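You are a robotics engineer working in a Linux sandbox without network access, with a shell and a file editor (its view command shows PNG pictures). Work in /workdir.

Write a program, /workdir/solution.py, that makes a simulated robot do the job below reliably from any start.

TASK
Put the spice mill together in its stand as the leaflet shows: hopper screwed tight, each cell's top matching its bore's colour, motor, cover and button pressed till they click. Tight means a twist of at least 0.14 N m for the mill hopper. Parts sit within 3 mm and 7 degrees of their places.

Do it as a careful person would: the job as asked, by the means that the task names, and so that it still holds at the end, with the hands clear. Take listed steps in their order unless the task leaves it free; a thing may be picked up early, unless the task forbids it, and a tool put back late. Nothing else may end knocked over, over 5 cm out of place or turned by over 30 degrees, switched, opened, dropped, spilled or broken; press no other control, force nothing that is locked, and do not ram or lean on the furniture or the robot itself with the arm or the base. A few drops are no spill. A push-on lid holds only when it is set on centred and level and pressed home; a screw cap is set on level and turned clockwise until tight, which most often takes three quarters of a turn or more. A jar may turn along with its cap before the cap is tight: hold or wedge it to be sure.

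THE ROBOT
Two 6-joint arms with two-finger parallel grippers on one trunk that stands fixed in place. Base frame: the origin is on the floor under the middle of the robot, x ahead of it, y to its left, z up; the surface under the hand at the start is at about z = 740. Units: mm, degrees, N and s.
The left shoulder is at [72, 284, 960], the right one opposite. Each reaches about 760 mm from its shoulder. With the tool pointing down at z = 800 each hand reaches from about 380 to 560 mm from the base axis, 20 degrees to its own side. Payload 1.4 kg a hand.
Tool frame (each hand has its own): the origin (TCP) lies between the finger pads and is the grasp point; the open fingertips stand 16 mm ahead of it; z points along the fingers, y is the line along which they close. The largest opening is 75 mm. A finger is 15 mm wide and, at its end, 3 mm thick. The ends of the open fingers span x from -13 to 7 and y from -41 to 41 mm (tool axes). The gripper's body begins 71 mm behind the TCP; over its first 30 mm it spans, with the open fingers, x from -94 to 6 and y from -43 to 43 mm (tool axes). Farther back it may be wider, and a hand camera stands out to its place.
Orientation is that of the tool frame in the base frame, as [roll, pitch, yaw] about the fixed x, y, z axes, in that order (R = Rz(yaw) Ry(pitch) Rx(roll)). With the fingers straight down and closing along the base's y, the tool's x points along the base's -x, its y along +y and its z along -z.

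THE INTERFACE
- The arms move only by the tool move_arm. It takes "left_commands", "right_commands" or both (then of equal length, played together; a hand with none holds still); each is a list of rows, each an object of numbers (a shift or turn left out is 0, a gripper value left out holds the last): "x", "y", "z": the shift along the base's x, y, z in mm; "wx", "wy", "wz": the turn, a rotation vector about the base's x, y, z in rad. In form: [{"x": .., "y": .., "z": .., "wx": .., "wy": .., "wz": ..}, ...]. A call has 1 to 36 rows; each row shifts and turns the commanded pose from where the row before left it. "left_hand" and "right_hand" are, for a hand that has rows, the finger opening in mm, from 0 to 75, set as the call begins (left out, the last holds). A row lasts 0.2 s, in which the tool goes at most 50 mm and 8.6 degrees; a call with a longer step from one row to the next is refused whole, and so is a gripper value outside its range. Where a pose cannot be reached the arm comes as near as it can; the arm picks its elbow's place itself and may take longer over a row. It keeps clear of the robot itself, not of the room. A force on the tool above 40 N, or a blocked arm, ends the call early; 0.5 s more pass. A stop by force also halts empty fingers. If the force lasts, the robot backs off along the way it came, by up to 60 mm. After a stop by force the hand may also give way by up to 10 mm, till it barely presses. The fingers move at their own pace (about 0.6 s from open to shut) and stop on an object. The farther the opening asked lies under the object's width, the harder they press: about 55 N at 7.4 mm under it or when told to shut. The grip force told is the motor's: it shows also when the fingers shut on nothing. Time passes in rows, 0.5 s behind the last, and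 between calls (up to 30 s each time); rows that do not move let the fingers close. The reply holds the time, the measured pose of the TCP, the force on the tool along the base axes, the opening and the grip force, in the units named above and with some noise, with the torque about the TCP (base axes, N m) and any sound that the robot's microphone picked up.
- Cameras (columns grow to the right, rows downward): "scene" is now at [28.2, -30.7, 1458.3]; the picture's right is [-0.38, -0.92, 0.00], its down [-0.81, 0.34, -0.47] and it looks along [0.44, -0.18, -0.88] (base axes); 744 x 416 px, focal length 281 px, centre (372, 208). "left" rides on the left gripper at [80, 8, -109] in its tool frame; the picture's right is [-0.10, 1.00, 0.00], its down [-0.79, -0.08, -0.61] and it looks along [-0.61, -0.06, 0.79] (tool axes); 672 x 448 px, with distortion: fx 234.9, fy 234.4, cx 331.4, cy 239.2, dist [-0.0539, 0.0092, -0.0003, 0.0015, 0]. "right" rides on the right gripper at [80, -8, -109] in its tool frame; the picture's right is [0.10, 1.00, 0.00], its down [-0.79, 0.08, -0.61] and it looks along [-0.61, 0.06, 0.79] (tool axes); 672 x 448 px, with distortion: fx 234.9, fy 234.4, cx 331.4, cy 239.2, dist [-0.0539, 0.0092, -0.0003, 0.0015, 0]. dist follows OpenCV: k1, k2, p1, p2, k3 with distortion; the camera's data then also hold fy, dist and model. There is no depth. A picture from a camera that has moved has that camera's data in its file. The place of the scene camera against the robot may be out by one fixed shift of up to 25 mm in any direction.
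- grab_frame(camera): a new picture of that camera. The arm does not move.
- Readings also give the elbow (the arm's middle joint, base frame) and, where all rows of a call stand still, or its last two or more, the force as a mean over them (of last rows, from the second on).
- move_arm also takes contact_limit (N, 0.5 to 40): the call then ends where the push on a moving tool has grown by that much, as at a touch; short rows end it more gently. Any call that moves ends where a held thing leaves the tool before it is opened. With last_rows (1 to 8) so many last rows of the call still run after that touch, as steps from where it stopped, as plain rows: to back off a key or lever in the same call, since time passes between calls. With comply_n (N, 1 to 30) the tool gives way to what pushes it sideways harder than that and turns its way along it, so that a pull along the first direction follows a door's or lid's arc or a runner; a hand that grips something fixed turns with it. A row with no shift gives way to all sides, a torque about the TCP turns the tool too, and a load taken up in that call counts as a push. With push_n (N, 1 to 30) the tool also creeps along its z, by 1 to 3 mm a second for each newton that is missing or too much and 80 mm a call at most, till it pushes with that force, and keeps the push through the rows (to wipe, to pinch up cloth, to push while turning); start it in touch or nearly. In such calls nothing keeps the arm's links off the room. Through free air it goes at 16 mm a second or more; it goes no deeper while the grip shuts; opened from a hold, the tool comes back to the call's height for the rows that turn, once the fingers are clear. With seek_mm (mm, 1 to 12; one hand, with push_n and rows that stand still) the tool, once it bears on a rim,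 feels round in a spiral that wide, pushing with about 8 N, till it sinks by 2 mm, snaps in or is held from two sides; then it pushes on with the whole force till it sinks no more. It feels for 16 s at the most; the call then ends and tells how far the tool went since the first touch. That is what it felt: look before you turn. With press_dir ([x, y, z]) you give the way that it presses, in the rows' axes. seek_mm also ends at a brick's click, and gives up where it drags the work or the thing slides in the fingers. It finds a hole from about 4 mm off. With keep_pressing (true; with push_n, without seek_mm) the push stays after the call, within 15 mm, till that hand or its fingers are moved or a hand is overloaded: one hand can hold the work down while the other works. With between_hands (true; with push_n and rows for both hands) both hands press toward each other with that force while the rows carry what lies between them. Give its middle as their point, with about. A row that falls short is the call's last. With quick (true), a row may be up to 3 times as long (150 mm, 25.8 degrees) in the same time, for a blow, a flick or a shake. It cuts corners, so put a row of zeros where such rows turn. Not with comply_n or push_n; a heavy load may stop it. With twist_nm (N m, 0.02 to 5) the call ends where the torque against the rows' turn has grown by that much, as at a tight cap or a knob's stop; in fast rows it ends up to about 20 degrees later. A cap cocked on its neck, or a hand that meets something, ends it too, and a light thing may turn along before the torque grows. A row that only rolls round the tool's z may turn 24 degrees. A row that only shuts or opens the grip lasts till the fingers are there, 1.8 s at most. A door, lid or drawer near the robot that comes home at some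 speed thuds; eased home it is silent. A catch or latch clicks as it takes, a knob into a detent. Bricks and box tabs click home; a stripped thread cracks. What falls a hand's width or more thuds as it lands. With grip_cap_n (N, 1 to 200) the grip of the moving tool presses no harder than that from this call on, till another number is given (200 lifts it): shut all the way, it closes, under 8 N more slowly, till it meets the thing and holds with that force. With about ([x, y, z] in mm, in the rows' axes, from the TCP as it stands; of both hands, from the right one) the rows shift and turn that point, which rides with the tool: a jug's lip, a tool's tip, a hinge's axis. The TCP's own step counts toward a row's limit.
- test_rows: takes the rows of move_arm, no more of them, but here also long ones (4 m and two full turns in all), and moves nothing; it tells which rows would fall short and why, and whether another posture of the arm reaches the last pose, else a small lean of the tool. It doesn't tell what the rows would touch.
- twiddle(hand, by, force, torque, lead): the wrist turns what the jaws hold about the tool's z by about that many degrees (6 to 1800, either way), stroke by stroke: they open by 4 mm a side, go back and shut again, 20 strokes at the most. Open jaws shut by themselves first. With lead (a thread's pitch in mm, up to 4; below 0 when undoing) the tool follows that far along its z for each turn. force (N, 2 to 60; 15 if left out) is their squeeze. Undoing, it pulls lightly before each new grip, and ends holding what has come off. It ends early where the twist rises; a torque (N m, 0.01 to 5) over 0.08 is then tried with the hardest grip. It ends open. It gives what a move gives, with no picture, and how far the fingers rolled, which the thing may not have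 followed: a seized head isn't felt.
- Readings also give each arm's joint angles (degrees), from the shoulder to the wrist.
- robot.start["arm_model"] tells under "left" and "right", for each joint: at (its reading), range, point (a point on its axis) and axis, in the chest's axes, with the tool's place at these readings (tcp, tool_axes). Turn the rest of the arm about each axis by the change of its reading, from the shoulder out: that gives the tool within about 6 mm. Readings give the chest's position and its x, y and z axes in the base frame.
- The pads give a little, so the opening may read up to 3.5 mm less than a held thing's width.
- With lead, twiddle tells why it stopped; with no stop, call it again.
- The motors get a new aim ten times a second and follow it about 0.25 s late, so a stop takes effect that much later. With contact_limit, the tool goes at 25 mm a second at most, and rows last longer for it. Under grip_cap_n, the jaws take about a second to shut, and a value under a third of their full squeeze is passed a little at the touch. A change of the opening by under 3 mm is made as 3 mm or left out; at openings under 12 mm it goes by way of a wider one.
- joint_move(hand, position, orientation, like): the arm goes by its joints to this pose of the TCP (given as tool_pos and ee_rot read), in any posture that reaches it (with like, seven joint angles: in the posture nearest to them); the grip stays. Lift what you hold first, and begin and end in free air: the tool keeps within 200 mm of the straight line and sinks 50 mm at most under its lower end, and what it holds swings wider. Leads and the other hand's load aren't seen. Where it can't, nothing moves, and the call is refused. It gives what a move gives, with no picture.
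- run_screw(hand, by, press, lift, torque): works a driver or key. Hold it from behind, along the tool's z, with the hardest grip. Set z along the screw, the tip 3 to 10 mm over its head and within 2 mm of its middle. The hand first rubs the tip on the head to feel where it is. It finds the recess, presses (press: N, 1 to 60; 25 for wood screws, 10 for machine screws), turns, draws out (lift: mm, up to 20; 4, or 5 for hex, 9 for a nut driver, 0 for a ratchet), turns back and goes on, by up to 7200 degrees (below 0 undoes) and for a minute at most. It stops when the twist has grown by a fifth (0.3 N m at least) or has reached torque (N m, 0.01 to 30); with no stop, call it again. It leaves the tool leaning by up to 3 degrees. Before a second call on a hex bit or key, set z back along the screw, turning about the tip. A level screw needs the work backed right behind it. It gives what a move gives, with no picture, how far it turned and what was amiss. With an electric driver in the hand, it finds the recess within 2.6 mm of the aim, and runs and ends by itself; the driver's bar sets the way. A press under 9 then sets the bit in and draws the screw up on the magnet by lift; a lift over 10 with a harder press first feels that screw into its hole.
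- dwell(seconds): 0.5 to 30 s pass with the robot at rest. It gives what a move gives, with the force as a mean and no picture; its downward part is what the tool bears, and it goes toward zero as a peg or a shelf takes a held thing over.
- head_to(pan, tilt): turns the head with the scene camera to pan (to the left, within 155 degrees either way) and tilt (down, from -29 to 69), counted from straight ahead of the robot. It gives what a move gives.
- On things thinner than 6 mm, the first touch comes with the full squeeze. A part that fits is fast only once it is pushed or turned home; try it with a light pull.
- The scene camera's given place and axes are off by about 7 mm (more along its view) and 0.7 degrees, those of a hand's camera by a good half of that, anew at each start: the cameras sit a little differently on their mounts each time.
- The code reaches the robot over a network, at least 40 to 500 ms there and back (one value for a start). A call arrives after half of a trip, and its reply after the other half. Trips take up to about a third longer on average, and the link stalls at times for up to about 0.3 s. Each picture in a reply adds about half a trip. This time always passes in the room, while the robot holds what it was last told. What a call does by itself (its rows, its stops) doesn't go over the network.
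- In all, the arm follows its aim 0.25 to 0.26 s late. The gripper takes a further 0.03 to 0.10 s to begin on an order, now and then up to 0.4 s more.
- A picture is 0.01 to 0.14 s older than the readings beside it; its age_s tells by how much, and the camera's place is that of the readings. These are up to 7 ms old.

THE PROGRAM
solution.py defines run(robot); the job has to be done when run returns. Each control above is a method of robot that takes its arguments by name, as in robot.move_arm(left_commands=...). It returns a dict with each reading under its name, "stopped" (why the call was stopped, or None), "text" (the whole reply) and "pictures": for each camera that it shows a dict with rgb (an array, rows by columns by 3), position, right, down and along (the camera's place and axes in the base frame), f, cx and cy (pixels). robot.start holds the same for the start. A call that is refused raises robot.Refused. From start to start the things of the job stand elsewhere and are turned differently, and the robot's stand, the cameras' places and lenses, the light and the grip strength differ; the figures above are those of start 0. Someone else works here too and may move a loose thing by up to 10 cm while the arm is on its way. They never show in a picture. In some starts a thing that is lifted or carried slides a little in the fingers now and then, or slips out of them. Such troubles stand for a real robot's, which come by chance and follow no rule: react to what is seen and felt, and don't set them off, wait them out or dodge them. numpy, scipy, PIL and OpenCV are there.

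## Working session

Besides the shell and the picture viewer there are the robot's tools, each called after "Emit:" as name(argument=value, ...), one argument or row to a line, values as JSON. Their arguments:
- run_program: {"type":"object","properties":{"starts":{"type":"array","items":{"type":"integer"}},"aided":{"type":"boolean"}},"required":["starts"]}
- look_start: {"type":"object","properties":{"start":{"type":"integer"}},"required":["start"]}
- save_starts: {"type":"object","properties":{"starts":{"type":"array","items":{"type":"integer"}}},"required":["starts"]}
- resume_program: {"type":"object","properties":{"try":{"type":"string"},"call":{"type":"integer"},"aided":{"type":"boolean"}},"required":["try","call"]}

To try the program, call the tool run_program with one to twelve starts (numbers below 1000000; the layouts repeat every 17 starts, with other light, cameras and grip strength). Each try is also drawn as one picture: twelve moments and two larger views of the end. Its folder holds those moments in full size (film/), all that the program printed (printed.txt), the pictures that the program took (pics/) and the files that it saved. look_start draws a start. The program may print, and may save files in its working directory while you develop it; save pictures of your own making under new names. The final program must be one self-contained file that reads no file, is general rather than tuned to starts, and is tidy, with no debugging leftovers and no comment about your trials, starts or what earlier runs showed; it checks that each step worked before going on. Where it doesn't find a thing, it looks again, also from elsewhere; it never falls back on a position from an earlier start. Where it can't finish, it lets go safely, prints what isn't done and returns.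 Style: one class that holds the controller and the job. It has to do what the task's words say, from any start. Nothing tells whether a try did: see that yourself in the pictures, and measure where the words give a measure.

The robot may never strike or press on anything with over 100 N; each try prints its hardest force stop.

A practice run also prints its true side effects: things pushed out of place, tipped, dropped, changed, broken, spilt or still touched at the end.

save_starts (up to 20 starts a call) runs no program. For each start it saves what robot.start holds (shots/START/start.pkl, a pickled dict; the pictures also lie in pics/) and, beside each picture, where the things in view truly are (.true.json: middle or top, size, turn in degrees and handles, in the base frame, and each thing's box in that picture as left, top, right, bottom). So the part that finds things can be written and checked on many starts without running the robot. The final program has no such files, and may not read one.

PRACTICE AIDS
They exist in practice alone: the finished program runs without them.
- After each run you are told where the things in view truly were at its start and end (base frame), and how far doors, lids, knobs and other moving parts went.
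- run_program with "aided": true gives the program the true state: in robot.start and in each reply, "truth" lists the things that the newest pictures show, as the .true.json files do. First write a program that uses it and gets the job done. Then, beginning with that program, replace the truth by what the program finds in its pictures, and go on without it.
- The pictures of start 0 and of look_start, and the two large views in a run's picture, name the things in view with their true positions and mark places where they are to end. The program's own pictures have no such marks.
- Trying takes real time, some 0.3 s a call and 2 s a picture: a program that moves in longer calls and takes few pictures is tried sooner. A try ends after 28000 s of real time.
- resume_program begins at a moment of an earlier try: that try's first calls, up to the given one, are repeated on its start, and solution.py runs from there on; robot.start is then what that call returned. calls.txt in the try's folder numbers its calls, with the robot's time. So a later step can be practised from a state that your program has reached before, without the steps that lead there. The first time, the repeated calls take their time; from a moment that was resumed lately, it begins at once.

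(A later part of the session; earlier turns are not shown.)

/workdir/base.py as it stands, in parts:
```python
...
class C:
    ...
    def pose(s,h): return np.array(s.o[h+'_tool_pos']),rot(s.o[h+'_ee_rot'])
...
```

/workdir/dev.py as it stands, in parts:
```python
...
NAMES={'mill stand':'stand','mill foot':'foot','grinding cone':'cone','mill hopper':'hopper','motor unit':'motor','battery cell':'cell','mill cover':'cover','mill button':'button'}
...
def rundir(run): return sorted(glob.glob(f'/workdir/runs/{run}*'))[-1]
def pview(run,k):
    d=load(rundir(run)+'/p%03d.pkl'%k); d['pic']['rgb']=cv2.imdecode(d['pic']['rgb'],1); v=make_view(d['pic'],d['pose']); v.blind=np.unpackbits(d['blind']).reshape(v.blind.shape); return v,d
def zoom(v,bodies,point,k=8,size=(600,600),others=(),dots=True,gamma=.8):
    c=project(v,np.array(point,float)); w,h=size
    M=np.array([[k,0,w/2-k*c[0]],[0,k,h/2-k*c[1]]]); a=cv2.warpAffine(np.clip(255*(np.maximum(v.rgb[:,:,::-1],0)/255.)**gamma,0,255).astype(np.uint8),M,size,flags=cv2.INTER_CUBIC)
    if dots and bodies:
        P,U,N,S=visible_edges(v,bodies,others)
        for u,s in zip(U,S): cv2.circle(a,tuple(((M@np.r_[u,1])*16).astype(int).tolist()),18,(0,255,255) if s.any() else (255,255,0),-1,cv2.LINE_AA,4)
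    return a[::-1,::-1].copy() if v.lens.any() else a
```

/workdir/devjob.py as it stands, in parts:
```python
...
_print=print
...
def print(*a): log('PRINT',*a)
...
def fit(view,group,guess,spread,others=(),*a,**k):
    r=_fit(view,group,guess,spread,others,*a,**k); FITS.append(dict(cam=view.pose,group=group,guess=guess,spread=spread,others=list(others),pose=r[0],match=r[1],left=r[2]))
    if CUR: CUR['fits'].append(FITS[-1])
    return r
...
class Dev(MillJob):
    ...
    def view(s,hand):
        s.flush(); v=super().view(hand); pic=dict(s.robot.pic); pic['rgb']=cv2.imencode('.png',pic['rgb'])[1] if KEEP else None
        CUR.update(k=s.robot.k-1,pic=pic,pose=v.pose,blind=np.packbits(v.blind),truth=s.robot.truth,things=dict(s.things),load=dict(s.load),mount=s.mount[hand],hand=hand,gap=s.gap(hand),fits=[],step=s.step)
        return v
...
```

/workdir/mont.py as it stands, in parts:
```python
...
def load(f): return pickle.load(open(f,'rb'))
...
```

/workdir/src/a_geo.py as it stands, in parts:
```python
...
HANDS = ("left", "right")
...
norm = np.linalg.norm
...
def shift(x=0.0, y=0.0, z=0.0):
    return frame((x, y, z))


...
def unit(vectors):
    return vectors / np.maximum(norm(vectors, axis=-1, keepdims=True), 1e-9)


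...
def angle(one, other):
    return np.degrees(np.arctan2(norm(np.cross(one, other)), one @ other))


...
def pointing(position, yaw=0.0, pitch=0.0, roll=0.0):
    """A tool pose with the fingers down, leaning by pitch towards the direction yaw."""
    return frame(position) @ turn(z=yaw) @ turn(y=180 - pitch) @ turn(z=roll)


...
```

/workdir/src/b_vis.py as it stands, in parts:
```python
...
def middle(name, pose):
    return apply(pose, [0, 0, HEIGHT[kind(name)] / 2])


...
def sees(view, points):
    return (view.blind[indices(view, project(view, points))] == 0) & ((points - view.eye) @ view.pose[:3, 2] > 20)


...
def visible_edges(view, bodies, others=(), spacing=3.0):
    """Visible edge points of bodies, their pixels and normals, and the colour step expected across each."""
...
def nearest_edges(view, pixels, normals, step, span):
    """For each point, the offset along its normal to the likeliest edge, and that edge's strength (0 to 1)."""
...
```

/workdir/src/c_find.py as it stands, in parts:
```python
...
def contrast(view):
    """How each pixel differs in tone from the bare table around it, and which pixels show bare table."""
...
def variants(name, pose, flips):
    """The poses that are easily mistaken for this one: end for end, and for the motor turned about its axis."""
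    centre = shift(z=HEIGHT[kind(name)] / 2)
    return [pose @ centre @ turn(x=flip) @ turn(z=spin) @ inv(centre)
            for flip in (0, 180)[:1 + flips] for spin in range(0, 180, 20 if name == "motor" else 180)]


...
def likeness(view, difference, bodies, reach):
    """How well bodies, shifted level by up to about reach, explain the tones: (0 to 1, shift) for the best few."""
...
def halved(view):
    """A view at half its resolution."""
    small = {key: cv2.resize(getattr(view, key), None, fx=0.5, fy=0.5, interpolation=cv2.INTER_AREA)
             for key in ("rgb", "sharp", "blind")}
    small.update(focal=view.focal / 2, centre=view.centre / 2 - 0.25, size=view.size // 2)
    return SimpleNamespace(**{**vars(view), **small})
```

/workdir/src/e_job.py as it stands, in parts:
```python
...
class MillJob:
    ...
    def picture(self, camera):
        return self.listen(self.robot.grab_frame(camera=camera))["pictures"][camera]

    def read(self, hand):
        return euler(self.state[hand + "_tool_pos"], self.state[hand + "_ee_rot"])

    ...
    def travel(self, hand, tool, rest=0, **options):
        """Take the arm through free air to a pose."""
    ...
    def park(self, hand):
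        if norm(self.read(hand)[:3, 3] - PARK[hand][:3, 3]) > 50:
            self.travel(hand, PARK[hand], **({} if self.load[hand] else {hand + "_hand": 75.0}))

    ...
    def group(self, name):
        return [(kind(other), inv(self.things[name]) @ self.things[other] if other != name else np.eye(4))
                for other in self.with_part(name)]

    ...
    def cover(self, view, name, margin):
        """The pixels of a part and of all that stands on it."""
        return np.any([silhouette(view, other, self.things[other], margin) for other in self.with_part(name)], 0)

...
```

```bash
cd /workdir && cat devjob.py mk.sh ls.sh lq.sh lg.sh tmp/ed.py; cat dev.py | head -80; cat tmp/f6.py
```

```text
import pickle, json, traceback, time
np.set_printoptions(precision=1,suppress=True,linewidth=200)
NAMES={'mill stand':'stand','mill foot':'foot','grinding cone':'cone','mill hopper':'hopper','motor unit':'motor','battery cell':'cell','mill cover':'cover','mill button':'button'}
RESUME=None; UNTIL=None
LOG=open('log.txt','w')
_print=print
def log(*a): _print(*a,file=LOG,flush=True)
def print(*a): log('PRINT',*a)
class Spy:
    def __init__(s,r): s.r=r; s.start=r.start; s.Refused=r.Refused; s.n=0; s.truth=r.start.get('truth'); s.pic=None; s.k=0
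    def __getattr__(s,name):
        def f(**k):
            o=getattr(s.r,name)(**k); s.n+=1
            if name=='grab_frame':
                s.truth=o.get('truth'); s.pic=o['pictures'][k['camera']]; log(f'#{s.n} grab',k['camera'],'pic',s.k); s.k+=1
                return o
            hs=[h for h in HANDS if h+'_commands' in k or k.get('hand')==h]
            extra=[l.replace('the force on the tool changed by as much as was asked','CONTACT').split(';')[0] for l in o['text'].split('\n') if not l.startswith(('left','right','time_s','chest','head pan','stops so far'))]
            log(f'#{s.n} t{o["time_s"]:.0f}',name if name!='move_arm' else '',' '.join(f"{a.replace('_commands','')}={len(b) if a.endswith('commands') else b}" for a,b in k.items()),
                *[f"{o[h+'_tool_pos']} {o[h+'_ee_rot']} F{o.get(h+'_mean force',o[h+'_ft_force'])} T{o[h+'_torque']} g{o[h+'_finger_gap']}/{o[h+'_grip_force']}".replace(', ',' ') for h in hs],*extra)
            return o
        return f
_fit=fit; FITS=[]
def fit(view,group,guess,spread,others=(),*a,**k):
    r=_fit(view,group,guess,spread,others,*a,**k); FITS.append(dict(cam=view.pose,group=group,guess=guess,spread=spread,others=list(others),pose=r[0],match=r[1],left=r[2]))
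    if CUR: CUR['fits'].append(FITS[-1])
    return r
CUR={}; ALL=[]
class Dev(MillJob):
    def true(s,name,pose):
        T=[t for t in s.robot.truth or [] if NAMES.get(t['name'])==kind(name)]
        return min(T,key=lambda t:norm(middle(name,pose)-t['centre'])) if T else None
    def tr(s,name,pose):
        t=s.true(name,pose); return f"truth {np.array(t['centre'])} t{t['tilt']} y{t['yaw']} est-truth {middle(name,pose)-t['centre']}" if t else ''
    def flush(s):
        if CUR: pickle.dump(CUR,open('p%03d.pkl'%CUR['k'],'wb')); CUR.clear()
    def view(s,hand):
        s.flush(); v=super().view(hand); pic=dict(s.robot.pic); pic['rgb']=cv2.imencode('.png',pic['rgb'])[1] if KEEP else None
        CUR.update(k=s.robot.k-1,pic=pic,pose=v.pose,blind=np.packbits(v.blind),truth=s.robot.truth,things=dict(s.things),load=dict(s.load),mount=s.mount[hand],hand=hand,gap=s.gap(hand),fits=[],step=s.step)
        return v
    def locate(s,hand,view,names):
        old=middle(names[0],s.things[names[0]]); m=super().locate(hand,view,names); p=s.things[names[0]]
        log('   locate',hand,names,'m %.2f'%m,'moved',middle(names[0],p)-old,'axis',np.degrees(p[:3,2]),s.tr(names[0],p),'err',offset(s.read(hand),s.actual(hand))); return m
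    def check_load(s,hand,view):
        old=s.load[hand][1]; m=super().check_load(hand,view); n,pl=s.load[hand]; p=s.held(hand); c=shift(z=HEIGHT[kind(n)]/2)
        log('   load',n,'m %.2f (%.2f %.2f)'%(m,FITS[-2]['match'],FITS[-1]['match']),'change',offset(old@c,pl@c),'axis',np.degrees(p[:3,2]),s.tr(n,p)); return m
    def compare(s,hand,watcher,*a):
        n=s.load[hand][0]; old=s.held(hand); k=len(FITS); r=super().compare(hand,watcher,*a); p=s.held(hand); b=BENEATH[kind(n)][0]
        d=lower_end(n,p)-lower_end(n,s.seat(n,MOUTH[kind(n)])); t1,t2=s.true(n,p),s.true(b,s.things[b])
        e=(middle(n,p)-middle(b,s.things[b]))-(np.array(t1['centre'])-t2['centre']) if t1 and t2 else ''
        log('   COMPARE',n,'miss',d,'tilt',swing(s.seat(n,0)[:3,2],p[:3,2]),'load change',lower_end(n,p)-lower_end(n,old),'m',np.array([f['match']*100 for f in FITS[k:]]).astype(int),'relerr',e,'true tilt',t1 and t1['tilt']); return r
    def sink(s,hand,depth,*a):
        g=super().sink(hand,depth,*a); log('   SINK needed %.1f gone %.1f'%(depth,g)); return g
    def standing_out(s,hand,name,*a):
        r=super().standing_out(hand,name,*a); F=max(FITS[-9:] if name=='motor' else FITS[-1:],key=lambda f:f['match']); x=''
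        m=s.true('motor',s.things['motor']) if 'motor' in s.built else None; t=s.true(name,s.things[name])
        if m and name=='motor': x='spin%+.0f'%((heading(s.things[name][:3,0])-m['yaw']-45+90)%180-90)
        elif m and t and kind(name)=='cell': x='ok' if (abs((heading(np.subtract(t['centre'],m['centre']))-m['yaw']-45+90)%180-90)<45)==(t['tilt']<90) else 'WRONGBORE'
        log('   PROUD',name,r and round(r,1),'m %.2f%s'%(F['match'],x),'tilt %.1f'%angle(F['pose'][:3,2],F['guess'][:3,2]),s.tr(name,s.things[name])); return r
    def detect(s,view,D,names,*a):
        t=time.time(); r=super().detect(view,D,names,*a); log('   DETECT %.0fs'%(time.time()-t),'hand' if view.lens.any() else 'scene','lost',list(s.lost),'; '.join(f"{n} {middle(n,s.things[n])[:2].round()} {s.tr(n,s.things[n]).split('est-truth')[-1]}" for n in names if n in s.things)) if names else 0; return r
    def survey(s,w):
        super().survey(w); pickle.dump((s.robot.pic,s.robot.truth,s.scene_shift,dict(s.things),s.space.astype(np.float16),s.room),open('scene%03d.pkl'%(s.robot.k-1),'wb'))
    def plan(s,name,*a,**k):
        t=time.time(); r=super().plan(name,*a,**k); log('   plan',name,r[0],'pitch %.0f'%np.degrees(np.arctan2(-r[1][2,0],-r[1][2,2])),'yaw %.0f'%heading(-r[1][:3,0]),'%.1fs'%(time.time()-t)); return r
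    def do(s,name):
        s.step=name; s.flush(); tag=f'{name}_{s.robot.n}'
        pickle.dump({k:v for k,v in s.__dict__.items() if k not in ('robot','do')}|dict(n=s.robot.n),open(f'state_{tag}.pkl','wb')); log('STEP',tag,'real %.0f cpu %.0f'%(time.time()-T0,time.process_time()))
        if name==UNTIL: raise SystemExit
        try: return super().do(name)
        except RuntimeError: log('   AT',' < '.join(f.name for f in traceback.extract_tb(__import__('sys').exc_info()[2])[:1:-1])); raise
KEEP=True; T0=time.time()
def run(robot):
    global STEPS
    if RESUME:
        s=Dev.__new__(Dev); s.__dict__.update(pickle.load(open('/workdir/runs/'+RESUME,'rb'))); s.robot=Spy(robot); s.robot.n=s.n; s.state=robot.start; k=STEPS.index(s.step); done=STEPS[:k]; do=s.do
        s.do=lambda n: None if n in done else do(n)
    else: s=Dev(Spy(robot))
    try: s.run()
    except SystemExit: pass
    except Exception: log(traceback.format_exc()); _print(traceback.format_exc()[-300:])
    s.flush(); log('END real %.0f cpu %.0f'%(time.time()-T0,time.process_time())); _print('built',len(s.built))
#!/bin/bash
# mk.sh ['extra python']: development build
cd /workdir; cat src/[a-e]_*.py devjob.py > solution.py; echo "$1" >> solution.py; python -m pyflakes solution.py 2>/dev/null | grep -v "imported but unused"; python -c "import ast;ast.parse(open('solution.py').read())"
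#!/bin/bash
python /workdir/ls.py "$@" | awk '{k=$0; gsub(/[0-9]+/,"",k); if (k==p && /!/) {n++} else {if(n) print "   (x" n " more)"; n=0; if (length) print}; p=k}'
#!/bin/bash
# lq.sh run [width]: the log without the calls
d=$(ls -d /workdir/runs/$1* | tail -1); grep -vE '^#' $d/log.txt | sed -E "s/ +/ /g; s/\[ /[/g; s/\. /  /g; s/\.\]/]/g; s/'//g; s/ +/ /g" | cut -c1-${2:-220}
#!/bin/bash
# lg.sh run from to [width]: the whole log between two calls
d=$(ls -d /workdir/runs/$1* | tail -1); awk -v a=$2 -v b=$3 '/^#/{n=substr($1,2)+0} n>=a&&n<=b' $d/log.txt | sed -E "s/ +/ /g; s/\[ /[/g; s/\.0([] ])/\1/g; s/\. /  /g; s/\.\]/]/g; s/'//g; s/ +/ /g" | cut -c1-${4:-220}
def edit(path, *pairs):
    s=open(path).read()
    for a,b in zip(pairs[::2],pairs[1::2]):
        assert s.count(a)==1,(s.count(a),a)
        s=s.replace(a,b)
    open(path,'w').write(s)
def method(path,name,text):
    "replace a method/function"
    import re
    s=open(path).read()
    m=re.search(r'^( *)def '+name+r'\(.*?(?=^\1(?:def |# -{5})|^\S|\Z)' if text.startswith(' ') else r'^()def '+name+r'\(.*?(?=^\n\n\S|\Z)',s,re.S|re.M); assert m,name
    tail='\n' if text.startswith(' ') and m.end()<len(s) else ''
    open(path,'w').write(s[:m.start()]+text.rstrip('\n')+'\n'+tail+s[m.end():])
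B,C,D,E=('/workdir/src/'+n for n in ('b_vis.py','c_find.py','d_plan.py','e_job.py'))
import pickle,glob,sys,time,json,os
for _f in sorted(glob.glob('/workdir/src/*.py')): exec(compile(open(_f).read(),_f,'exec'))
from mont import mont,load
np.set_printoptions(precision=2,suppress=True,linewidth=200)
NAMES={'mill stand':'stand','mill foot':'foot','grinding cone':'cone','mill hopper':'hopper','motor unit':'motor','battery cell':'cell','mill cover':'cover','mill button':'button'}
def true_pose(t):
    n=NAMES[t['name']]; c=np.array(t['centre'])
    if 45<t['tilt']<135:
        a=t['yaw']+(90 if n=='cell' else 180); return frame(c)@turn(z=a)@turn(y=90)@shift(z=-HEIGHT[n]/2)
    return frame(c)@turn(z=t['yaw']+(45 if n=='motor' else 0))@turn(y=180*(t['tilt']>90))@shift(z=-HEIGHT[n]/2)
def rundir(run): return sorted(glob.glob(f'/workdir/runs/{run}*'))[-1]
def pview(run,k):
    d=load(rundir(run)+'/p%03d.pkl'%k); d['pic']['rgb']=cv2.imdecode(d['pic']['rgb'],1); v=make_view(d['pic'],d['pose']); v.blind=np.unpackbits(d['blind']).reshape(v.blind.shape); return v,d
def zoom(v,bodies,point,k=8,size=(600,600),others=(),dots=True,gamma=.8):
    c=project(v,np.array(point,float)); w,h=size
    M=np.array([[k,0,w/2-k*c[0]],[0,k,h/2-k*c[1]]]); a=cv2.warpAffine(np.clip(255*(np.maximum(v.rgb[:,:,::-1],0)/255.)**gamma,0,255).astype(np.uint8),M,size,flags=cv2.INTER_CUBIC)
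    if dots and bodies:
        P,U,N,S=visible_edges(v,bodies,others)
        for u,s in zip(U,S): cv2.circle(a,tuple(((M@np.r_[u,1])*16).astype(int).tolist()),18,(0,255,255) if s.any() else (255,255,0),-1,cv2.LINE_AA,4)
    return a[::-1,::-1].copy() if v.lens.any() else a
exec(open('dev.py').read())
kn=sys.argv[1]; out=[]
for d in sorted(glob.glob('runs/035*')):
    got=0
    for f in sorted(glob.glob(d+'/p*.pkl')):
        x=load(f)
        if not x['step'].startswith(kn) or x['load'][x['hand']] or x['load'][OTHER[x['hand']]]: continue
        F=[t for t in x['fits'] if len(t['group'])==1 and t['group'][0][0]==kn and norm(t['pose'][:3,3]-t['cam'][:3,3])<215 and t['pose'][2,3]<775]
        if not F: continue
        t=max(F,key=lambda t:t['match']); v,_=pview(d[5:],x['k']); v.pose=t['cam']; v.eye=v.pose[:3,3]
        P,m,_=fit(v,t['group'],t['guess'],t['spread'],t['others'])
        a=zoom(v,[(kn,P)],middle(kn,P),2.6,(290,290),others=t['others']); cv2.putText(a,'%s %d %.2f>%.2f'%(d[-1],x['k'],t['match'],m),(3,15),0,.5,(255,255,255)); out.append((m,a))
out.sort(key=lambda o:o[0]); print(np.array([o[0] for o in out])); out=[o[1] for o in out[:int(sys.argv[2])]]
cv2.imwrite('tmp/%s.png'%kn,np.hstack(out))
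```

```bash
cd /workdir && ls runs/039_start0 | grep -v -E '^p[0-9]|^scene|^state' | head -20; cat runs/039_start0/printed.txt | cut -c1-600 | tail -20; ls runs/039_start0/film; grep -n -B3 -A3 "slipped" runs/039_start0/log.txt | cut -c1-260 | head -30
```

```text
calls.txt
film
film.png
log.txt
pics
printed.txt
solution.py
built 7
00_0s.png
01_62s.png
02_104s.png
03_156s.png
04_240s.png
05_382s.png
06_537s.png
07_672s.png
08_772s.png
09_861s.png
10_989s.png
11_1164s.png
517-#347 t724  right=3 [249.4 -324.7 777.8] [-178.3 -1.0 170.3] F[0.3 0.0 -1.4] T[-0.03 -0.04 0.0] g12.7/54.9
518-#348 t726  right=7 [249.5 -324.8 822.9] [-178.3 -1.0 170.3] F[-0.28 -0.06 -0.82] T[-0.03 0.01 -0.01] g0.0/42.4 heard: thud stopped in row 7 (right hand): the held thing left the tool
519-   AT note_slip < play < line < take < fetch < insert
520:PRINT Trouble: the cell slipped out of the fingers.
521-STEP cell2_348 real 838 cpu 84
522-#349 t729  right=11 right_hand=75.0 [126.6 -532.7 1015.9] [-178.0 0.0 109.2] F[-0.2 0.7 0.1] T[-0.01 0.0 -0.02] g74.8/0.0
523-#350 grab scene pic 97
```

```bash
cd /workdir && ./lg.sh 039_start0 305 352 230
```

```text
#305 grab right pic 83
 locate right [motor] m 0.70 moved [0.2 -0.4 -0 ] axis [0.2 -0.2 57.3] truth [338 -73 846] t0 y-65 est-truth [1 -3.4 -1.3] err [-1 -1.2 0.7 4.7 -0 -1.2]
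 COMPARE cell1 miss [-0.5 0.8 3.7] tilt [0.6 0.1 -0 ] load change [-0.3 0.1 -0.6] m [74 61 70 74] relerr [-0.2 0 -1.3] true tilt 0
#306 t637 right=1 [341.3 -78.7 924.9] [-172.2 60.2 -171.5] F[1.5 1.2 -0.1] T[0 0.03 0.01] g12.7/55.1
#307 t638 right=1 [343.1 -80.5 924.6] [-171.3 60.1 -170.9] F[-0.4 -0.5 0] T[0 0.04 -0.03] g12.7/54.9
#308 t638 right=1 [341.9 -79.1 924.9] [-171.3 60.1 -170.8] F[-0.1 -0.7 -0.3] T[0.02 -0.03 0.02] g12.7/55.0
#309 t640 right=1 [343.1 -80.6 924.6] [-171.3 60.1 -171] F[0.4 -0.1 -0.1] T[-0.02 -0.03 -0.03] g12.7/55.2
#310 t640 right=1 [342.9 -80.1 925.1] [-171.3 60.1 -170.9] F[1.2 0.3 -0.3] T[0 -0.04 0] g12.7/55.4
#311 t641 right=1 [342.9 -80.1 925.2] [-171.3 60.1 -170.9] F[0.9 -0.9 -1.4] T[-0.02 -0.01 -0.03] g12.7/54.9
#312 grab left pic 84
 locate left [motor] m 0.74 moved [-0.1 0.3 0 ] axis [0.2 -0.3 57.3] truth [338 -73 846] t0 y-65 est-truth [0.9 -3.1 -1.3] err [8.9 3.6 -12.7 1.6 1.3 -2.8]
#313 grab right pic 85
 locate right [motor] m 0.70 moved [-0.4 0.1 -0 ] axis [0.2 -0.3 57.3] truth [338 -73 846] t0 y-65 est-truth [0.5 -3 -1.3] err [-0.9 -1.2 0.7 4.7 -0.1 -1.1]
 COMPARE cell1 miss [1.3 -0.8 5.1] tilt [-0.1 -0.7 -0 ] load change [0.4 -0.4 0.9] m [74 59 70 73] relerr [0.4 -0.3 0 ] true tilt 0
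#314 t644 right=1 [341.9 -80.5 924.2] [-171.4 59.7 -170.9] F[-0.1 0.1 0] T[-0.02 -0.04 0.05] g12.7/55.0
#315 t645 right=1 [341.7 -79.8 925.2] [-171.3 59.4 -170.8] F[-0.6 -1 -1] T[0.03 -0.01 0] g12.7/54.4
#316 t646 right=1 [341.7 -79 923.5] [-171.7 59.1 -171.1] F[-0.1 -0.8 0.2] T[-0.05 0.02 -0.02] g12.7/54.7
#317 t647 right=1 [342.5 -78.7 923.8] [-172.1 59.2 -171.7] F[0 0.5 -0.1] T[0.01 -0.01 0] g12.7/55.1
#318 t648 right=1 [341.3 -78.8 923.1] [-172.4 59.4 -171.8] F[1.3 1.9 -1.3] T[0 -0.02 0.03] g12.7/55.0
#319 t649 right=1 [342.2 -79.6 924] [-172.5 59.6 -172] F[0.7 0.8 -0.3] T[-0.01 0 0.03] g12.7/54.8
#320 grab left pic 86
 locate left [motor] m 0.75 moved [0.3 -0 0 ] axis [0.2 -0.2 57.3] truth [338 -73 846] t0 y-65 est-truth [0.8 -3 -1.3] err [8.8 3.6 -12.7 1.6 1.3 -2.8]
#321 grab right pic 87
 locate right [motor] m 0.71 moved [0.3 -0.5 -0 ] axis [0.3 -0.3 57.3] truth [338 -73 846] t0 y-65 est-truth [1.2 -3.5 -1.4] err [-1 -1.1 0.8 4.7 -0.1 -1.1]
 COMPARE cell1 miss [-0.6 0.9 3.8] tilt [0.3 -0 -0 ] load change [-0.1 0.3 -0.1] m [74 64 71 75] relerr [-0.3 0.2 -0.3] true tilt 1
#322 t654 right=11 contact_limit=4 [341.8 -79.9 912.2] [-172.3 59.7 -171.8] F[-0.2 0.7 0.3] T[-0.01 -0.01 0] g12.7/54.8
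 SINK needed 13.8 gone 11.8
#323 t655 right=1 right_hand=22 [341.7 -80.4 911.1] [-171.5 59.7 -171.3] F[-0.24 -0.77 0.26] T[-0.03 0.01 0.03] g21.8/0.0
#324 t657 right=4 [332.4 -79.2 928.3] [-171.7 59.9 -171.4] F[-0.5 0.5 -0.9] T[-0.01 0.01 0.01] g21.8/0.0
#325 t659 right=8 right_hand=75 [308.1 -78.5 971.5] [-171.7 59.8 -171] F[0.14 -0.48 -0.56] T[0.06 -0.03 0.02] g75.0/0.1
#326 grab left pic 88
 locate left [stand, foot, cone, hopper, motor, cell0] m 0.73 moved [-0.6 -1.3 -0.2] axis [0.2 -0 57.3] truth [338 -72 751] t0 y127 est-truth [0.1 -5.3 -1.5] err [9 3.8 -12.2 1.8 1.3 -2.8]
 PROUD cell1 -0.3 m 0.77ok tilt 0.6 truth [349 -78 870] t0 y-87 est-truth [0.8 -3.6 -1.6]
STEP cell2_326 real 780 cpu 70
#327 t666 left=27 left_hand=75 [114.9 563.2 1021.5] [-179.9 5.9 -101.6] F[-0.2 1.2 0.5] T[0.01 -0.01 -0.02] g75.0/0.1
#328 t672 right=23 right_hand=75 [124.3 -532.6 1019.3] [-177.9 0.6 108.3] F[-0.3 1.5 0.1] T[0 0.03 -0.02] g75.0/0.0
#329 grab scene pic 89
 DETECT 0s scene lost [cell2] button [411 -588] [1.8 -2 -0 ]; cover [327 -531] [1.3 0.7 0.5]; cell3 [235 -387] [1.1 3.4 -0 ]
 DETECT 13s scene lost [] cell2 [251 -322] [1.1 2.1 -0 ]
 plan cell2 right pitch 0 yaw -0 0.0s
#330 t687 right=15 right_hand=75 [247.6 -318.3 835.2] [-178.6 -1.6 -176.8] F[0.27 0.27 0.16] T[0.02 0 -0.01] g75.0/0.0
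#331 grab right pic 90
 locate right [cell2] m 0.58 moved [-13.7 -1.4 -0.1] axis [-55.8 12.8 0 ] truth [250 -324 755] t90 y-104 est-truth [-12.6 0.7 -0.1] err [2.9 -2.5 2.9 1.6 -1 -3.6]
#332 t694 right=23 right_hand=75 [249 -269.2 824.5] [-179.1 12 74.1] F[0.18 0.12 -0.2] T[0.03 0.01 0.02] g75.0/0.0
#333 grab right pic 91
 locate right [cell2] m 0.58 moved [3 0.2 0.1] axis [-56.1 11.5 0 ] truth [250 -324 755] t90 y-104 est-truth [-9.6 0.9 -0.1] err [1.5 -5.6 2.1 1.6 -1.5 -4.2]
 AT plan < plan < take < fetch < insert
PRINT Trouble: no way to grasp the cell.
STEP cell2_333 real 814 cpu 82
#334 t699 right=19 right_hand=75 [125.1 -530.9 1017.9] [-178 0.2 108.7] F[-0.5 0.4 0.2] T[0 0 -0.01] g75.0/0.0
#335 grab scene pic 92
 DETECT 0s scene lost [] button [409 -590] [0.3 -4 -0 ]; cover [326 -533] [-0.4 -0.9 0.5]; cell3 [233 -387] [-1.5 2.8 -0 ]; cell2 [238 -318] [-11.5 5.7 -0.1]
#336 t705 right=22 right_hand=75 [246.5 -248.7 839.9] [-178.5 11.6 85.3] F[0.27 0.09 0.3] T[0 0.02 0.02] g75.0/0.1
#337 grab right pic 93
 locate right [cell2] m 0.70 moved [7.4 -8 -0.2] axis [55.7 -13.5 0 ] truth [250 -324 755] t90 y-104 est-truth [-4.2 -2.3 -0.3] err [1 -3.9 4.3 1.6 -1.2 -4.2]
 AT plan < plan < take < fetch < insert
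PRINT Trouble: no way to grasp the cell.
STEP cell2_337 real 822 cpu 83
#338 t710 right=19 right_hand=75 [127.6 -532.1 1016.4] [-178.4 0.6 108.4] F[0.4 0.5 -0.7] T[-0.05 0.04 0] g75.0/0.0
#339 grab scene pic 94
 DETECT 0s scene lost [] button [410 -590] [1.3 -4 -0 ]; cover [327 -533] [0.5 -1 0.5]; cell3 [234 -388] [-0 2.2 -0 ]; cell2 [250 -322] [0.3 2 -0.3]
 plan cell2 right pitch 0 yaw -16 0.0s
#340 t715 right=14 right_hand=75 [250.4 -319.4 832] [-178.7 -0.8 168.6] F[0.31 0.39 0.1] T[0 0.02 -0.01] g75.0/0.0
#341 grab right pic 95
 locate right [cell2] m 0.74 moved [-1.8 -3.3 -0 ] axis [55.6 -13.7 -0 ] truth [250 -324 755] t90 y-104 est-truth [-1.5 -1.3 -0.3] err [-0.2 -1.4 3.8 1.6 -1 -4.2]
 plan cell2 right pitch 0 yaw -14 0.0s
#342 t718 right=6 right_hand=30 [248.9 -322.5 801.7] [-178.1 -0.8 169.7] F[-0.4 0.19 0.54] T[0.01 -0.01 0.02] g29.6/0.0
#343 grab right pic 96
 locate right [cell2] m 0.76 moved [0 -0.3 0.1] axis [55.6 -13.8 -0.1] truth [250 -324 755] t90 y-104 est-truth [-1.5 -1.5 -0.2] err [-0.4 -1 2.7 1.5 -1.4 -4.2]
#344 t720 right=3 [249.5 -324.7 785.8] [-178.2 -1 170.2] F[-0.7 0.4 -0.5] T[0.02 0.01 -0.03] g29.6/0.0
#345 t722 right=6 contact_limit=12 [249 -325.1 764.1] [-178.2 -1 170.3] F[1.2 0 3.2] T[0.07 0.05 0] g29.5/0 stopped in row 6 (right hand): CONTACT
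#346 t723 right=1 right_hand=0 [248.6 -324.8 764.3] [-178.3 -1.2 170.3] F[0.11 0.49 0.92] T[-0.03 0.01 0.01] g12.7/55.1
#347 t724 right=3 [249.4 -324.7 777.8] [-178.3 -1 170.3] F[0.3 0 -1.4] T[-0.03 -0.04 0] g12.7/54.9
#348 t726 right=7 [249.5 -324.8 822.9] [-178.3 -1 170.3] F[-0.28 -0.06 -0.82] T[-0.03 0.01 -0.01] g0.0/42.4 heard: thud stopped in row 7 (right hand): the held thing left the tool
 AT note_slip < play < line < take < fetch < insert
PRINT Trouble: the cell slipped out of the fingers.
STEP cell2_348 real 838 cpu 84
#349 t729 right=11 right_hand=75 [126.6 -532.7 1015.9] [-178 0 109.2] F[-0.2 0.7 0.1] T[-0.01 0 -0.02] g74.8/0.0
#350 grab scene pic 97
 DETECT 0s scene lost [cell2] button [410 -591] [1 -4.8 -0 ]; cover [326 -534] [0.3 -1.8 0.5]; cell3 [235 -389] [-0.8 1 -0 ]
 DETECT 12s scene lost [cell2] 
 DETECT 12s scene lost [cell2] 
#351 t757 left=27 [247.1 -3 997.2] [-179.5 9.5 129] F[-1.06 0.94 -0.21] T[-0.02 0 -0.02] g75.0/0.0
#352 grab left pic 98
 DETECT 5s hand lost [cell2] 
```

View /workdir/runs/039_start0/film/11_1164s.png

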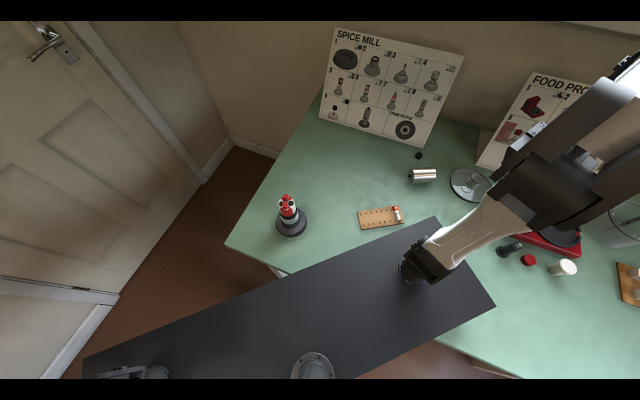

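```bash
cd /workdir && cat > tmp/e5.py <<'EOF'
RESUME='039_start0/state_cell2_348.pkl'
def go(s):
    s.step='x'
    for hand in HANDS: s.park(hand)
    def show():
        _print([(t['name'],t['centre'],t['tilt']) for t in s.robot.truth if 'cell' in t['name'] and 'rest' not in t['name']])
    for pos,yaw,pitch in (((300,-330,850),0,-25),((330,-200,860),20,-30),((260,-480,860),-40,-30),((330,-330,880),90,20),((330,-330,880),-90,20)):
        try:
            s.travel('right',pointing(pos,yaw,pitch),3); s.view('right'); show()
        except RuntimeError as e: _print(e)
    s.park('right')
    for pan,tilt in ((-90,65),(40,65)):
        s.robot.head_to(pan=pan,tilt=tilt); s.picture('scene'); show()
Dev.run=go
EOF
./mk.sh "$(cat tmp/e5.py)"
```

```text
(no output)
```

Emit:
resume_program(
  try="039_start0",
  call=348,
  aided=true,
)

```text
start 0: the program ran to its end; ended at 765 s after 16 calls; force stops 0; side effects: none; picture: runs/040_start0/film.png
truly, at the start (base frame, mm): mill stand middle [375.0, -142.0, 751.0], turned 112.0 degrees; mill foot middle [668.0, -267.0, 762.0], turned 116.0 degrees; grinding cone middle [421.0, -452.0, 773.0], turned 97.0 degrees; battery cell middle [259.0, -291.0, 755.0], turned -104.0 degrees; battery cell middle [251.0, -324.0, 755.0], turned -104.0 degrees; battery cell middle [243.0, -357.0, 755.0], turned -104.0 degrees; battery cell middle [235.0, -390.0, 755.0], turned -104.0 degrees; mill hopper middle [397.0, -377.0, 760.0], turned 115.0 degrees; motor unit middle [538.0, -232.0, 769.0], turned -101.0 degrees; mill cover middle [326.0, -532.0, 765.0], turned -109.0 degrees; mill button middle [409.0, -586.0, 747.0], turned -30.0 degrees; whipping paddle middle [103.0, -576.0, 769.0],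 turned -120.0 degrees; drive spindle middle [12.0, -624.0, 777.0], turned -135.0 degrees; processor lid middle [237.0, -682.0, 765.0], turned 135.0 degrees; processor base middle [38.0, -775.0, 807.0], turned -135.0 degrees; cell rest middle [247.0, -341.0, 747.0], turned -104.0 degrees
truly, at the end (base frame, mm): mill stand middle [338.0, -72.0, 751.0], turned 127.0 degrees; mill foot middle [338.0, -73.0, 770.0], turned 117.0 degrees; grinding cone middle [337.0, -73.0, 793.0], turned 152.0 degrees; battery cell middle [349.0, -78.0, 870.0], turned -87.0 degrees; battery cell middle [149.0, -274.0, 747.0], turned 24.0 degrees; battery cell middle [326.0, -68.0, 870.0], turned -33.0 degrees; battery cell middle [236.0, -390.0, 755.0], turned -103.0 degrees; mill hopper middle [338.0, -73.0, 804.0], turned -5.0 degrees; motor unit middle [338.0, -73.0, 846.0], turned -65.0 degrees; mill cover middle [326.0, -532.0, 765.0], turned -109.0 degrees; mill button middle [409.0, -586.0, 747.0], turned -30.0 degrees; whipping paddle middle [103.0, -576.0, 769.0], turned -120.0 degrees; drive spindle middle [12.0, -624.0, 777.0], turned -135.0 degrees; processor base middle [38.0, -775.0, 807.0], turned -135.0 degrees; processor lid middle [237.0, -682.0, 765.0], turned 135.0 degrees; paddle knob middle [-35.0, -672.0, 748.0], turned 135.0 degrees
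[('battery cell', [349.0, -78.0, 870.0], 0), ('battery cell', [149.0, -274.0, 747.0], 90), ('battery cell', [326.0, -68.0, 870.0], 0), ('battery cell', [236.0, -390.0, 755.0], 90)]
[('battery cell', [349.0, -78.0, 870.0], 0), ('battery cell', [149.0, -274.0, 747.0], 90), ('battery cell', [326.0, -68.0, 870.0], 0), ('battery cell', [236.0, -390.0, 755.0], 90)]
[('battery cell', [349.0, -78.0, 870.0], 0), ('battery cell', [149.0, -274.0, 747.0], 90), ('battery cell', [326.0, -68.0, 870.0], 0), ('battery cell', [236.0, -390.0, 755.0], 90)]
[('battery cell', [349.0, -78.0, 870.0], 0), ('battery cell', [149.0, -274.0, 747.0], 90), ('battery cell', [326.0, -68.0, 870.0], 0), ('battery cell', [236.0, -390.0, 755.0], 90)]
[('battery cell', [349.0, -78.0, 870.0], 0), ('battery cell', [149.0, -274.0, 747.0], 90), ('battery cell', [326.0, -68.0, 870.0], 0), ('battery cell', [236.0, -390.0, 755.0], 90)]
[('battery cell', [349.0, -78.0, 870.0], 0), ('battery cell', [149.0, -274.0, 747.0], 90), ('battery cell', [326.0, -68.0, 870.0], 0), ('battery cell', [236.0, -390.0, 755.0], 90)]
[('battery cell', [349.0, -78.0, 870.0], 0), ('battery cell', [149.0, -274.0, 747.0], 90), ('battery cell', [326.0, -68.0, 870.0], 0), ('battery cell', [236.0, -390.0, 755.0], 90)]
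built 7
```

```bash
cd /workdir && cat > tmp/g1.py <<'EOF'
exec(open('dev.py').read())
def parts(v,group,P,others):
    pts,px,n,step=visible_edges(v,[(k,P@pl) for k,pl in group],others)
    if len(pts)<10: return 0,0,0,0
    miss,st=nearest_edges(v,px,n,step,.8); g=st*np.exp(-.5*(miss/.8)**2); s=step.any(1)
    # chance level: the same points pushed along their normals
    ch=np.mean([(lambda m,t:t*np.exp(-.5*(m/.8)**2))(*nearest_edges(v,px+n*o,n,step,.8)) for o in (-7,-4,4,7)],0)
    return g[s].mean() if s.any() else 0,g[~s].mean() if (~s).any() else 0,s.sum(),ch.mean()
rng=np.random.default_rng(0); T=[];F=[]
for d in sorted(glob.glob('runs/035*')+glob.glob('runs/039*')):
    for f in sorted(glob.glob(d+'/p*.pkl')):
        x=load(f)
        if not x['step'].startswith('cover') or any(x['load'].values()): continue
        Fs=[t for t in x['fits'] if len(t['group'])==1 and t['group'][0][0]=='cover' and t['pose'][2,3]<775]
        if not Fs: continue
        t=max(Fs,key=lambda t:t['match']); v,_=pview(d[5:],x['k']); v.pose=t['cam']; v.eye=v.pose[:3,3]
        P,m,_=fit(v,t['group'],t['guess'],t['spread'],t['others']); a=angle(P[:3,2],unit(middle('cover',P)-v.eye))
        T.append((m,*parts(v,t['group'],P,t['others']),a,norm(middle('cover',P)-v.eye))); 
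        for k in range(2):
            b=rng.uniform(0,6.28); G=shift(*rng.uniform(55,100)*np.array([np.cos(b),np.sin(b)]))@t['guess']
            if not sees(v,middle('cover',G)): continue
            P,m,_=max((fit(v,t['group'],g,np.diag([11,11,4,1,1,10.])**2,t['others']) for g in variants('cover',G,True)),key=lambda r:r[1]); F.append((m,*parts(v,t['group'],P,t['others'])))
T=np.array(sorted(T)); F=np.array(sorted(F,reverse=True)); print('match sharp vague nsharp chance angle dist'); print(T[:22]); print(len(T),len(F)); print(F[:10]); print(np.percentile(F[:,0],[25,50,75]))
EOF
python tmp/g1.py
```

```text
Traceback (most recent call last):
  File "/workdir/tmp/g1.py", line 16, in <module>
    t=max(Fs,key=lambda t:t['match']); v,_=pview(d[5:],x['k']); v.pose=t['cam']; v.eye=v.pose[:3,3]
                                           ~~~~~^^^^^^^^^^^^^^
  File "<string>", line 13, in pview
  File "/workdir/mont.py", line 2, in load
    def load(f): return pickle.load(open(f,'rb'))
                                    ~~~~^^^^^^^^
FileNotFoundError: [Errno 2] No such file or directory: '/workdir/runs/039_start10/p119.pkl'
```

```bash
cd /workdir && python - <<'EOF'
s=open('dev.py').read()
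s=s.replace("def rundir(run): return sorted(glob.glob(f'/workdir/runs/{run}*'))[-1]","def rundir(run): return f'/workdir/runs/{run}' if os.path.isdir(f'/workdir/runs/{run}') else sorted(glob.glob(f'/workdir/runs/{run}*'))[-1]")
open('dev.py','w').write(s)
for f in ('lq.sh','lg.sh'):
    s=open(f).read().replace('d=$(ls -d /workdir/runs/$1* | tail -1)','d=$(ls -d /workdir/runs/$1* | head -1)'); open(f,'w').write(s)
EOF
python tmp/g1.py; df -h /workdir | tail -1; du -sh runs
```

```text
match sharp vague nsharp chance angle dist
[[  0.13   0.07   0.17  51.     0.07  53.95 222.64]
 [  0.13   0.02   0.16  17.     0.05 127.33 209.92]
 [  0.17   0.01   0.2   15.     0.07 111.81 213.88]
 [  0.19   0.25   0.19  10.     0.14 120.75 607.95]
 [  0.21   0.21   0.21   9.     0.17 116.61 699.33]
 [  0.24   0.27   0.25   9.     0.14 126.6  459.35]
 [  0.24   0.27   0.23   9.     0.16 152.13 358.39]
 [  0.24   0.43   0.2   10.     0.18 152.78 356.98]
 [  0.25   0.35   0.21  10.     0.16 156.82 345.93]
 [  0.25   0.42   0.2   10.     0.19 150.88 363.77]
 [  0.25   0.18   0.3   67.     0.12  56.03 172.26]
 [  0.26   0.43   0.21  10.     0.19 151.16 362.59]
 [  0.26   0.45   0.23   9.     0.19 147.48 374.78]
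 [  0.27   0.51   0.18  10.     0.1  125.32 549.06]
 [  0.28   0.25   0.34  31.     0.25  26.46 789.93]
 [  0.29   0.3    0.23   8.     0.22 139.4  654.5 ]
 [  0.29   0.22   0.31  19.     0.16 108.72 203.64]
 [  0.29   0.07   0.34  18.     0.11 126.93 179.67]
 [  0.29   0.47   0.26  16.     0.04 139.41 209.12]
 [  0.3    0.05   0.49  10.     0.09 145.   583.26]
 [  0.3    0.28   0.38  42.     0.11  35.64 580.68]
 [  0.3    0.37   0.15  34.     0.15  75.39 662.67]]
90 156
[[ 0.78  0.    0.53  0.    0.13]
 [ 0.76  0.    0.54  0.    0.13]
 [ 0.6   0.62  0.43  9.    0.21]
 [ 0.5   0.52  0.44 22.    0.12]
 [ 0.5   0.64  0.07 20.    0.2 ]
 [ 0.49  0.    0.49  0.    0.11]
 [ 0.46  0.14  0.55  8.    0.26]
 [ 0.46  0.32  0.51  8.    0.34]
 [ 0.45  0.27  0.48  3.    0.11]
 [ 0.45  0.    0.45  0.    0.03]]
[0.15 0.21 0.29]
/dev/vda        252G  7.7G   74G  10% /
5.9G	runs
```

```bash
cd /workdir && cat > tmp/g2.py <<'EOF'
exec(open('tmp/g1.py').read().split('rng=')[0])
rng=np.random.default_rng(0); T=[];F=[]; im=[]
for d in sorted(glob.glob('runs/035*')+glob.glob('runs/039*')):
    for f in sorted(glob.glob(d+'/p*.pkl')):
        x=load(f)
        if not x['step'].startswith('cover') or any(x['load'].values()): continue
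        Fs=[t for t in x['fits'] if len(t['group'])==1 and t['group'][0][0]=='cover' and t['pose'][2,3]<775]
        tr=[t for t in x['truth'] or [] if t['name']=='mill cover']
        if not Fs or not tr: continue
        t=max(Fs,key=lambda t:t['match'])
        if norm(middle('cover',t['guess'])-tr[0]['centre'])>20 or norm(middle('cover',t['guess'])-t['cam'][:3,3])>260: continue
        v,_=pview(d[5:],x['k']); v.pose=t['cam']; v.eye=v.pose[:3,3]
        P,m,_=fit(v,t['group'],t['guess'],t['spread'],t['others']); a=angle(P[:3,2],unit(middle('cover',P)-v.eye))
        T.append((m,*parts(v,t['group'],P,t['others']),a,norm(middle('cover',P)-v.eye),norm(middle('cover',P)-tr[0]['centre']))); 
        z=zoom(v,[('cover',P)],middle('cover',P),2.4,(290,290),others=t['others']); cv2.putText(z,'%s %d %.2f'%(d[5:],x['k'],m),(3,15),0,.5,(255,255,255)); im.append((m,z))
        for k in range(4):
            b=rng.uniform(0,6.28); G=shift(*rng.uniform(45,100)*np.array([np.cos(b),np.sin(b)]))@t['guess']
            if not sees(v,middle('cover',G)): continue
            P,m,_=max((fit(v,t['group'],g,np.diag([11,11,4,1,1,10.])**2,t['others']) for g in variants('cover',G,True)),key=lambda r:r[1]); F.append((m,*parts(v,t['group'],P,t['others']),len(visible_edges(v,[('cover',P)],t['others'])[0]),norm(middle('cover',P)-tr[0]['centre'])))
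T=np.array(sorted(T)); F=np.array(sorted(F,reverse=True)); print('match sharp vague nsharp chance angle dist err'); print(T[:12]); print(len(T),len(F),np.median(T[:,0])); print(F[:14]); print(np.percentile(F[:,0],[25,50,75]))
im.sort(key=lambda o:o[0]); cv2.imwrite('tmp/cover.png',np.hstack([o[1] for o in im[:5]]))
EOF
python tmp/g2.py
```

```text
match sharp vague nsharp chance angle dist err
[[  0.29   0.47   0.26  16.     0.04 139.41 209.12   5.74]
 [  0.33   0.46   0.3   17.     0.05 139.05 207.21   5.94]
 [  0.34   0.42   0.33  18.     0.04 146.62 180.41  17.43]
 [  0.36   0.73   0.3   10.     0.03  91.94 175.56   4.76]
 [  0.39   0.69   0.33  11.     0.04  94.54 201.67   5.56]
 [  0.43   0.73   0.39   7.     0.05  85.43 172.11   3.41]
 [  0.45   0.71   0.24  59.     0.09  50.43 193.67   4.79]
 [  0.45   0.71   0.24  71.     0.12  46.47 161.16   4.07]
 [  0.45   0.74   0.44   4.     0.03  84.71 173.82   2.21]
 [  0.48   0.76   0.43  12.     0.05  93.18 179.44   3.56]
 [  0.49   0.88   0.42  10.     0.04  85.82 204.48   5.67]
 [  0.5    0.89   0.45   6.     0.06  85.14 207.39   0.19]]
31 110 0.5135320947432657
[[  0.34   0.47   0.13  70.     0.06 159.   119.26]
 [  0.33   0.     0.33   0.     0.04 186.    73.3 ]
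 [  0.31   0.     0.31   0.     0.03  95.    58.06]
 [  0.31   0.02   0.35   8.     0.05 111.    21.57]
 [  0.31   0.     0.35   6.     0.03  95.    45.51]
 [  0.3    0.     0.3    0.     0.03  97.    57.45]
 [  0.3    0.02   0.36   9.     0.08  98.    42.11]
 [  0.29   0.16   0.31  10.     0.1  115.    21.58]
 [  0.29   0.     0.28   0.     0.03 200.    87.95]
 [  0.29   0.     0.29   0.     0.05  78.    71.77]
 [  0.29   0.37   0.11  92.     0.12 187.    75.11]
 [  0.29   0.01   0.33   7.     0.03 110.    37.89]
 [  0.29   0.35   0.12 108.     0.11 185.    84.96]
 [  0.29   0.     0.28   0.     0.03 201.    88.04]]
[0.13 0.19 0.24]
```

View /workdir/tmp/cover.png

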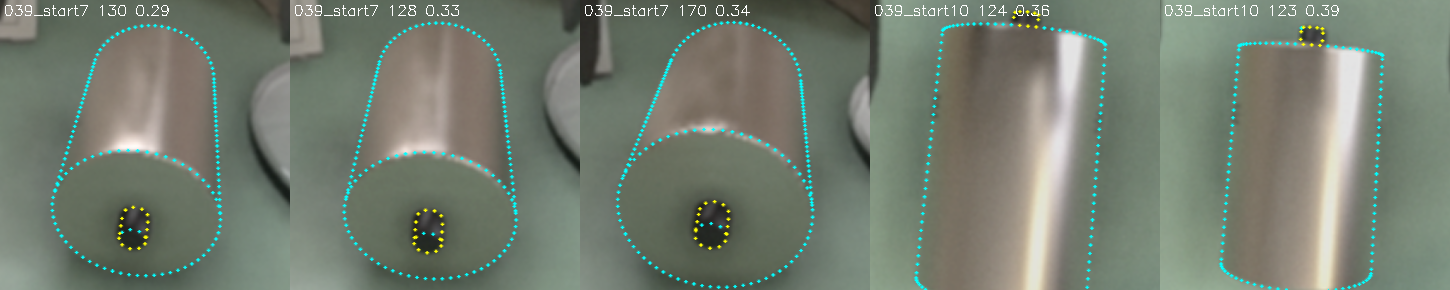

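```bash
cd /workdir && cat > tmp/g3.py <<'EOF'
exec(open('dev.py').read())
def alt(v,group,P,others):
    pts,px,n,step=visible_edges(v,[(k,P@pl) for k,pl in group],others)
    if len(pts)<10: return [0]*5
    miss,st=nearest_edges(v,px,n,step,.8); s=step.any(1); m2=64*st/(1-st); tr=np.where(s,1,.5); out=[]
    for c in (8,5,3.5,2.5):
        g=np.where(s,st,m2/(m2+c*c))*np.exp(-.5*(miss/.8)**2); out.append(g@tr/tr.sum())
    h=halved(v); L=likeness(h,v.D,[(group[0][0],P)],1); out.append(L[0][0] if L else 0)
    return out
rng=np.random.default_rng(0); T=[];F=[]; kn=sys.argv[1]
for d in sorted(glob.glob('runs/035*')+glob.glob('runs/039*')):
    for f in sorted(glob.glob(d+'/p*.pkl')):
        x=load(f)
        if not x['step'].startswith(kn) or any(x['load'].values()): continue
        Fs=[t for t in x['fits'] if len(t['group'])==1 and t['group'][0][0]==kn and t['pose'][2,3]<775]
        tr=[t for t in x['truth'] or [] if NAMES.get(t['name'])==kn]
        if not Fs or not tr: continue
        t=max(Fs,key=lambda t:t['match'])
        if norm(middle(kn,t['guess'])-tr[0]['centre'])>20 or norm(middle(kn,t['guess'])-t['cam'][:3,3])>260: continue
        v,_=pview(d[5:],x['k']); v.pose=t['cam']; v.eye=v.pose[:3,3]; v.D=contrast(halved(v))[0]
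        P,m,_=fit(v,t['group'],t['guess'],t['spread'],t['others']); T.append(alt(v,t['group'],P,t['others']))
        for k in range(3):
            b=rng.uniform(0,6.28); G=shift(*rng.uniform(45,100)*np.array([np.cos(b),np.sin(b)]))@t['guess']
            if not sees(v,middle(kn,G)): continue
            P,m,_=max((fit(v,t['group'],g,np.diag([11,11,4,1,1,10.])**2,t['others']) for g in variants(kn,G,kn=='cover')),key=lambda r:r[1])
            if norm(middle(kn,P)-tr[0]['centre'])>15: F.append(alt(v,t['group'],P,t['others']))
T=np.array(T);F=np.array(F); print(kn,len(T),len(F)); print(np.sort(T,0)[:5].T); print(-np.sort(-F,0)[:8].T)
for T_ in (T,F): print(np.sort(.6*T_[:,4]+.4*T_[:,0])[[0,1,2,3,-4,-3,-2,-1]])
EOF
python tmp/g3.py cover & python tmp/g3.py hopper; wait
```

```text
hopper 30 88
[[0.27 0.32 0.52 0.52 0.55]
 [0.3  0.35 0.58 0.58 0.59]
 [0.31 0.38 0.61 0.62 0.63]
 [0.33 0.4  0.63 0.65 0.66]
 [0.   0.   0.   0.   0.  ]]
[[0.34 0.34 0.31 0.28 0.28 0.27 0.26 0.25]
 [0.36 0.35 0.33 0.33 0.33 0.28 0.28 0.26]
 [0.37 0.37 0.36 0.35 0.34 0.29 0.29 0.28]
 [0.38 0.38 0.38 0.37 0.35 0.32 0.31 0.3 ]
 [0.   0.   0.   0.   0.   0.   0.   0.  ]]
[0.11 0.26 0.26 0.28 0.67 0.67 0.68 0.69]
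[0.   0.   0.   0.   0.11 0.13 0.14 0.14]
cover 31 84
[[0.3  0.33 0.34 0.36 0.39]
 [0.41 0.45 0.45 0.46 0.49]
 [0.5  0.52 0.54 0.54 0.56]
 [0.57 0.58 0.6  0.61 0.61]
 [0.72 0.72 0.75 0.77 0.78]]
[[0.47 0.35 0.34 0.34 0.33 0.32 0.32 0.31]
 [0.5  0.41 0.39 0.38 0.37 0.37 0.36 0.36]
 [0.54 0.46 0.43 0.43 0.42 0.4  0.4  0.38]
 [0.57 0.5  0.49 0.47 0.46 0.44 0.44 0.42]
 [0.34 0.3  0.   0.   0.   0.   0.   0.  ]]
[0.57 0.59 0.61 0.64 0.75 0.75 0.76 0.76]
[0.   0.   0.   0.01 0.14 0.19 0.28 0.31]
```

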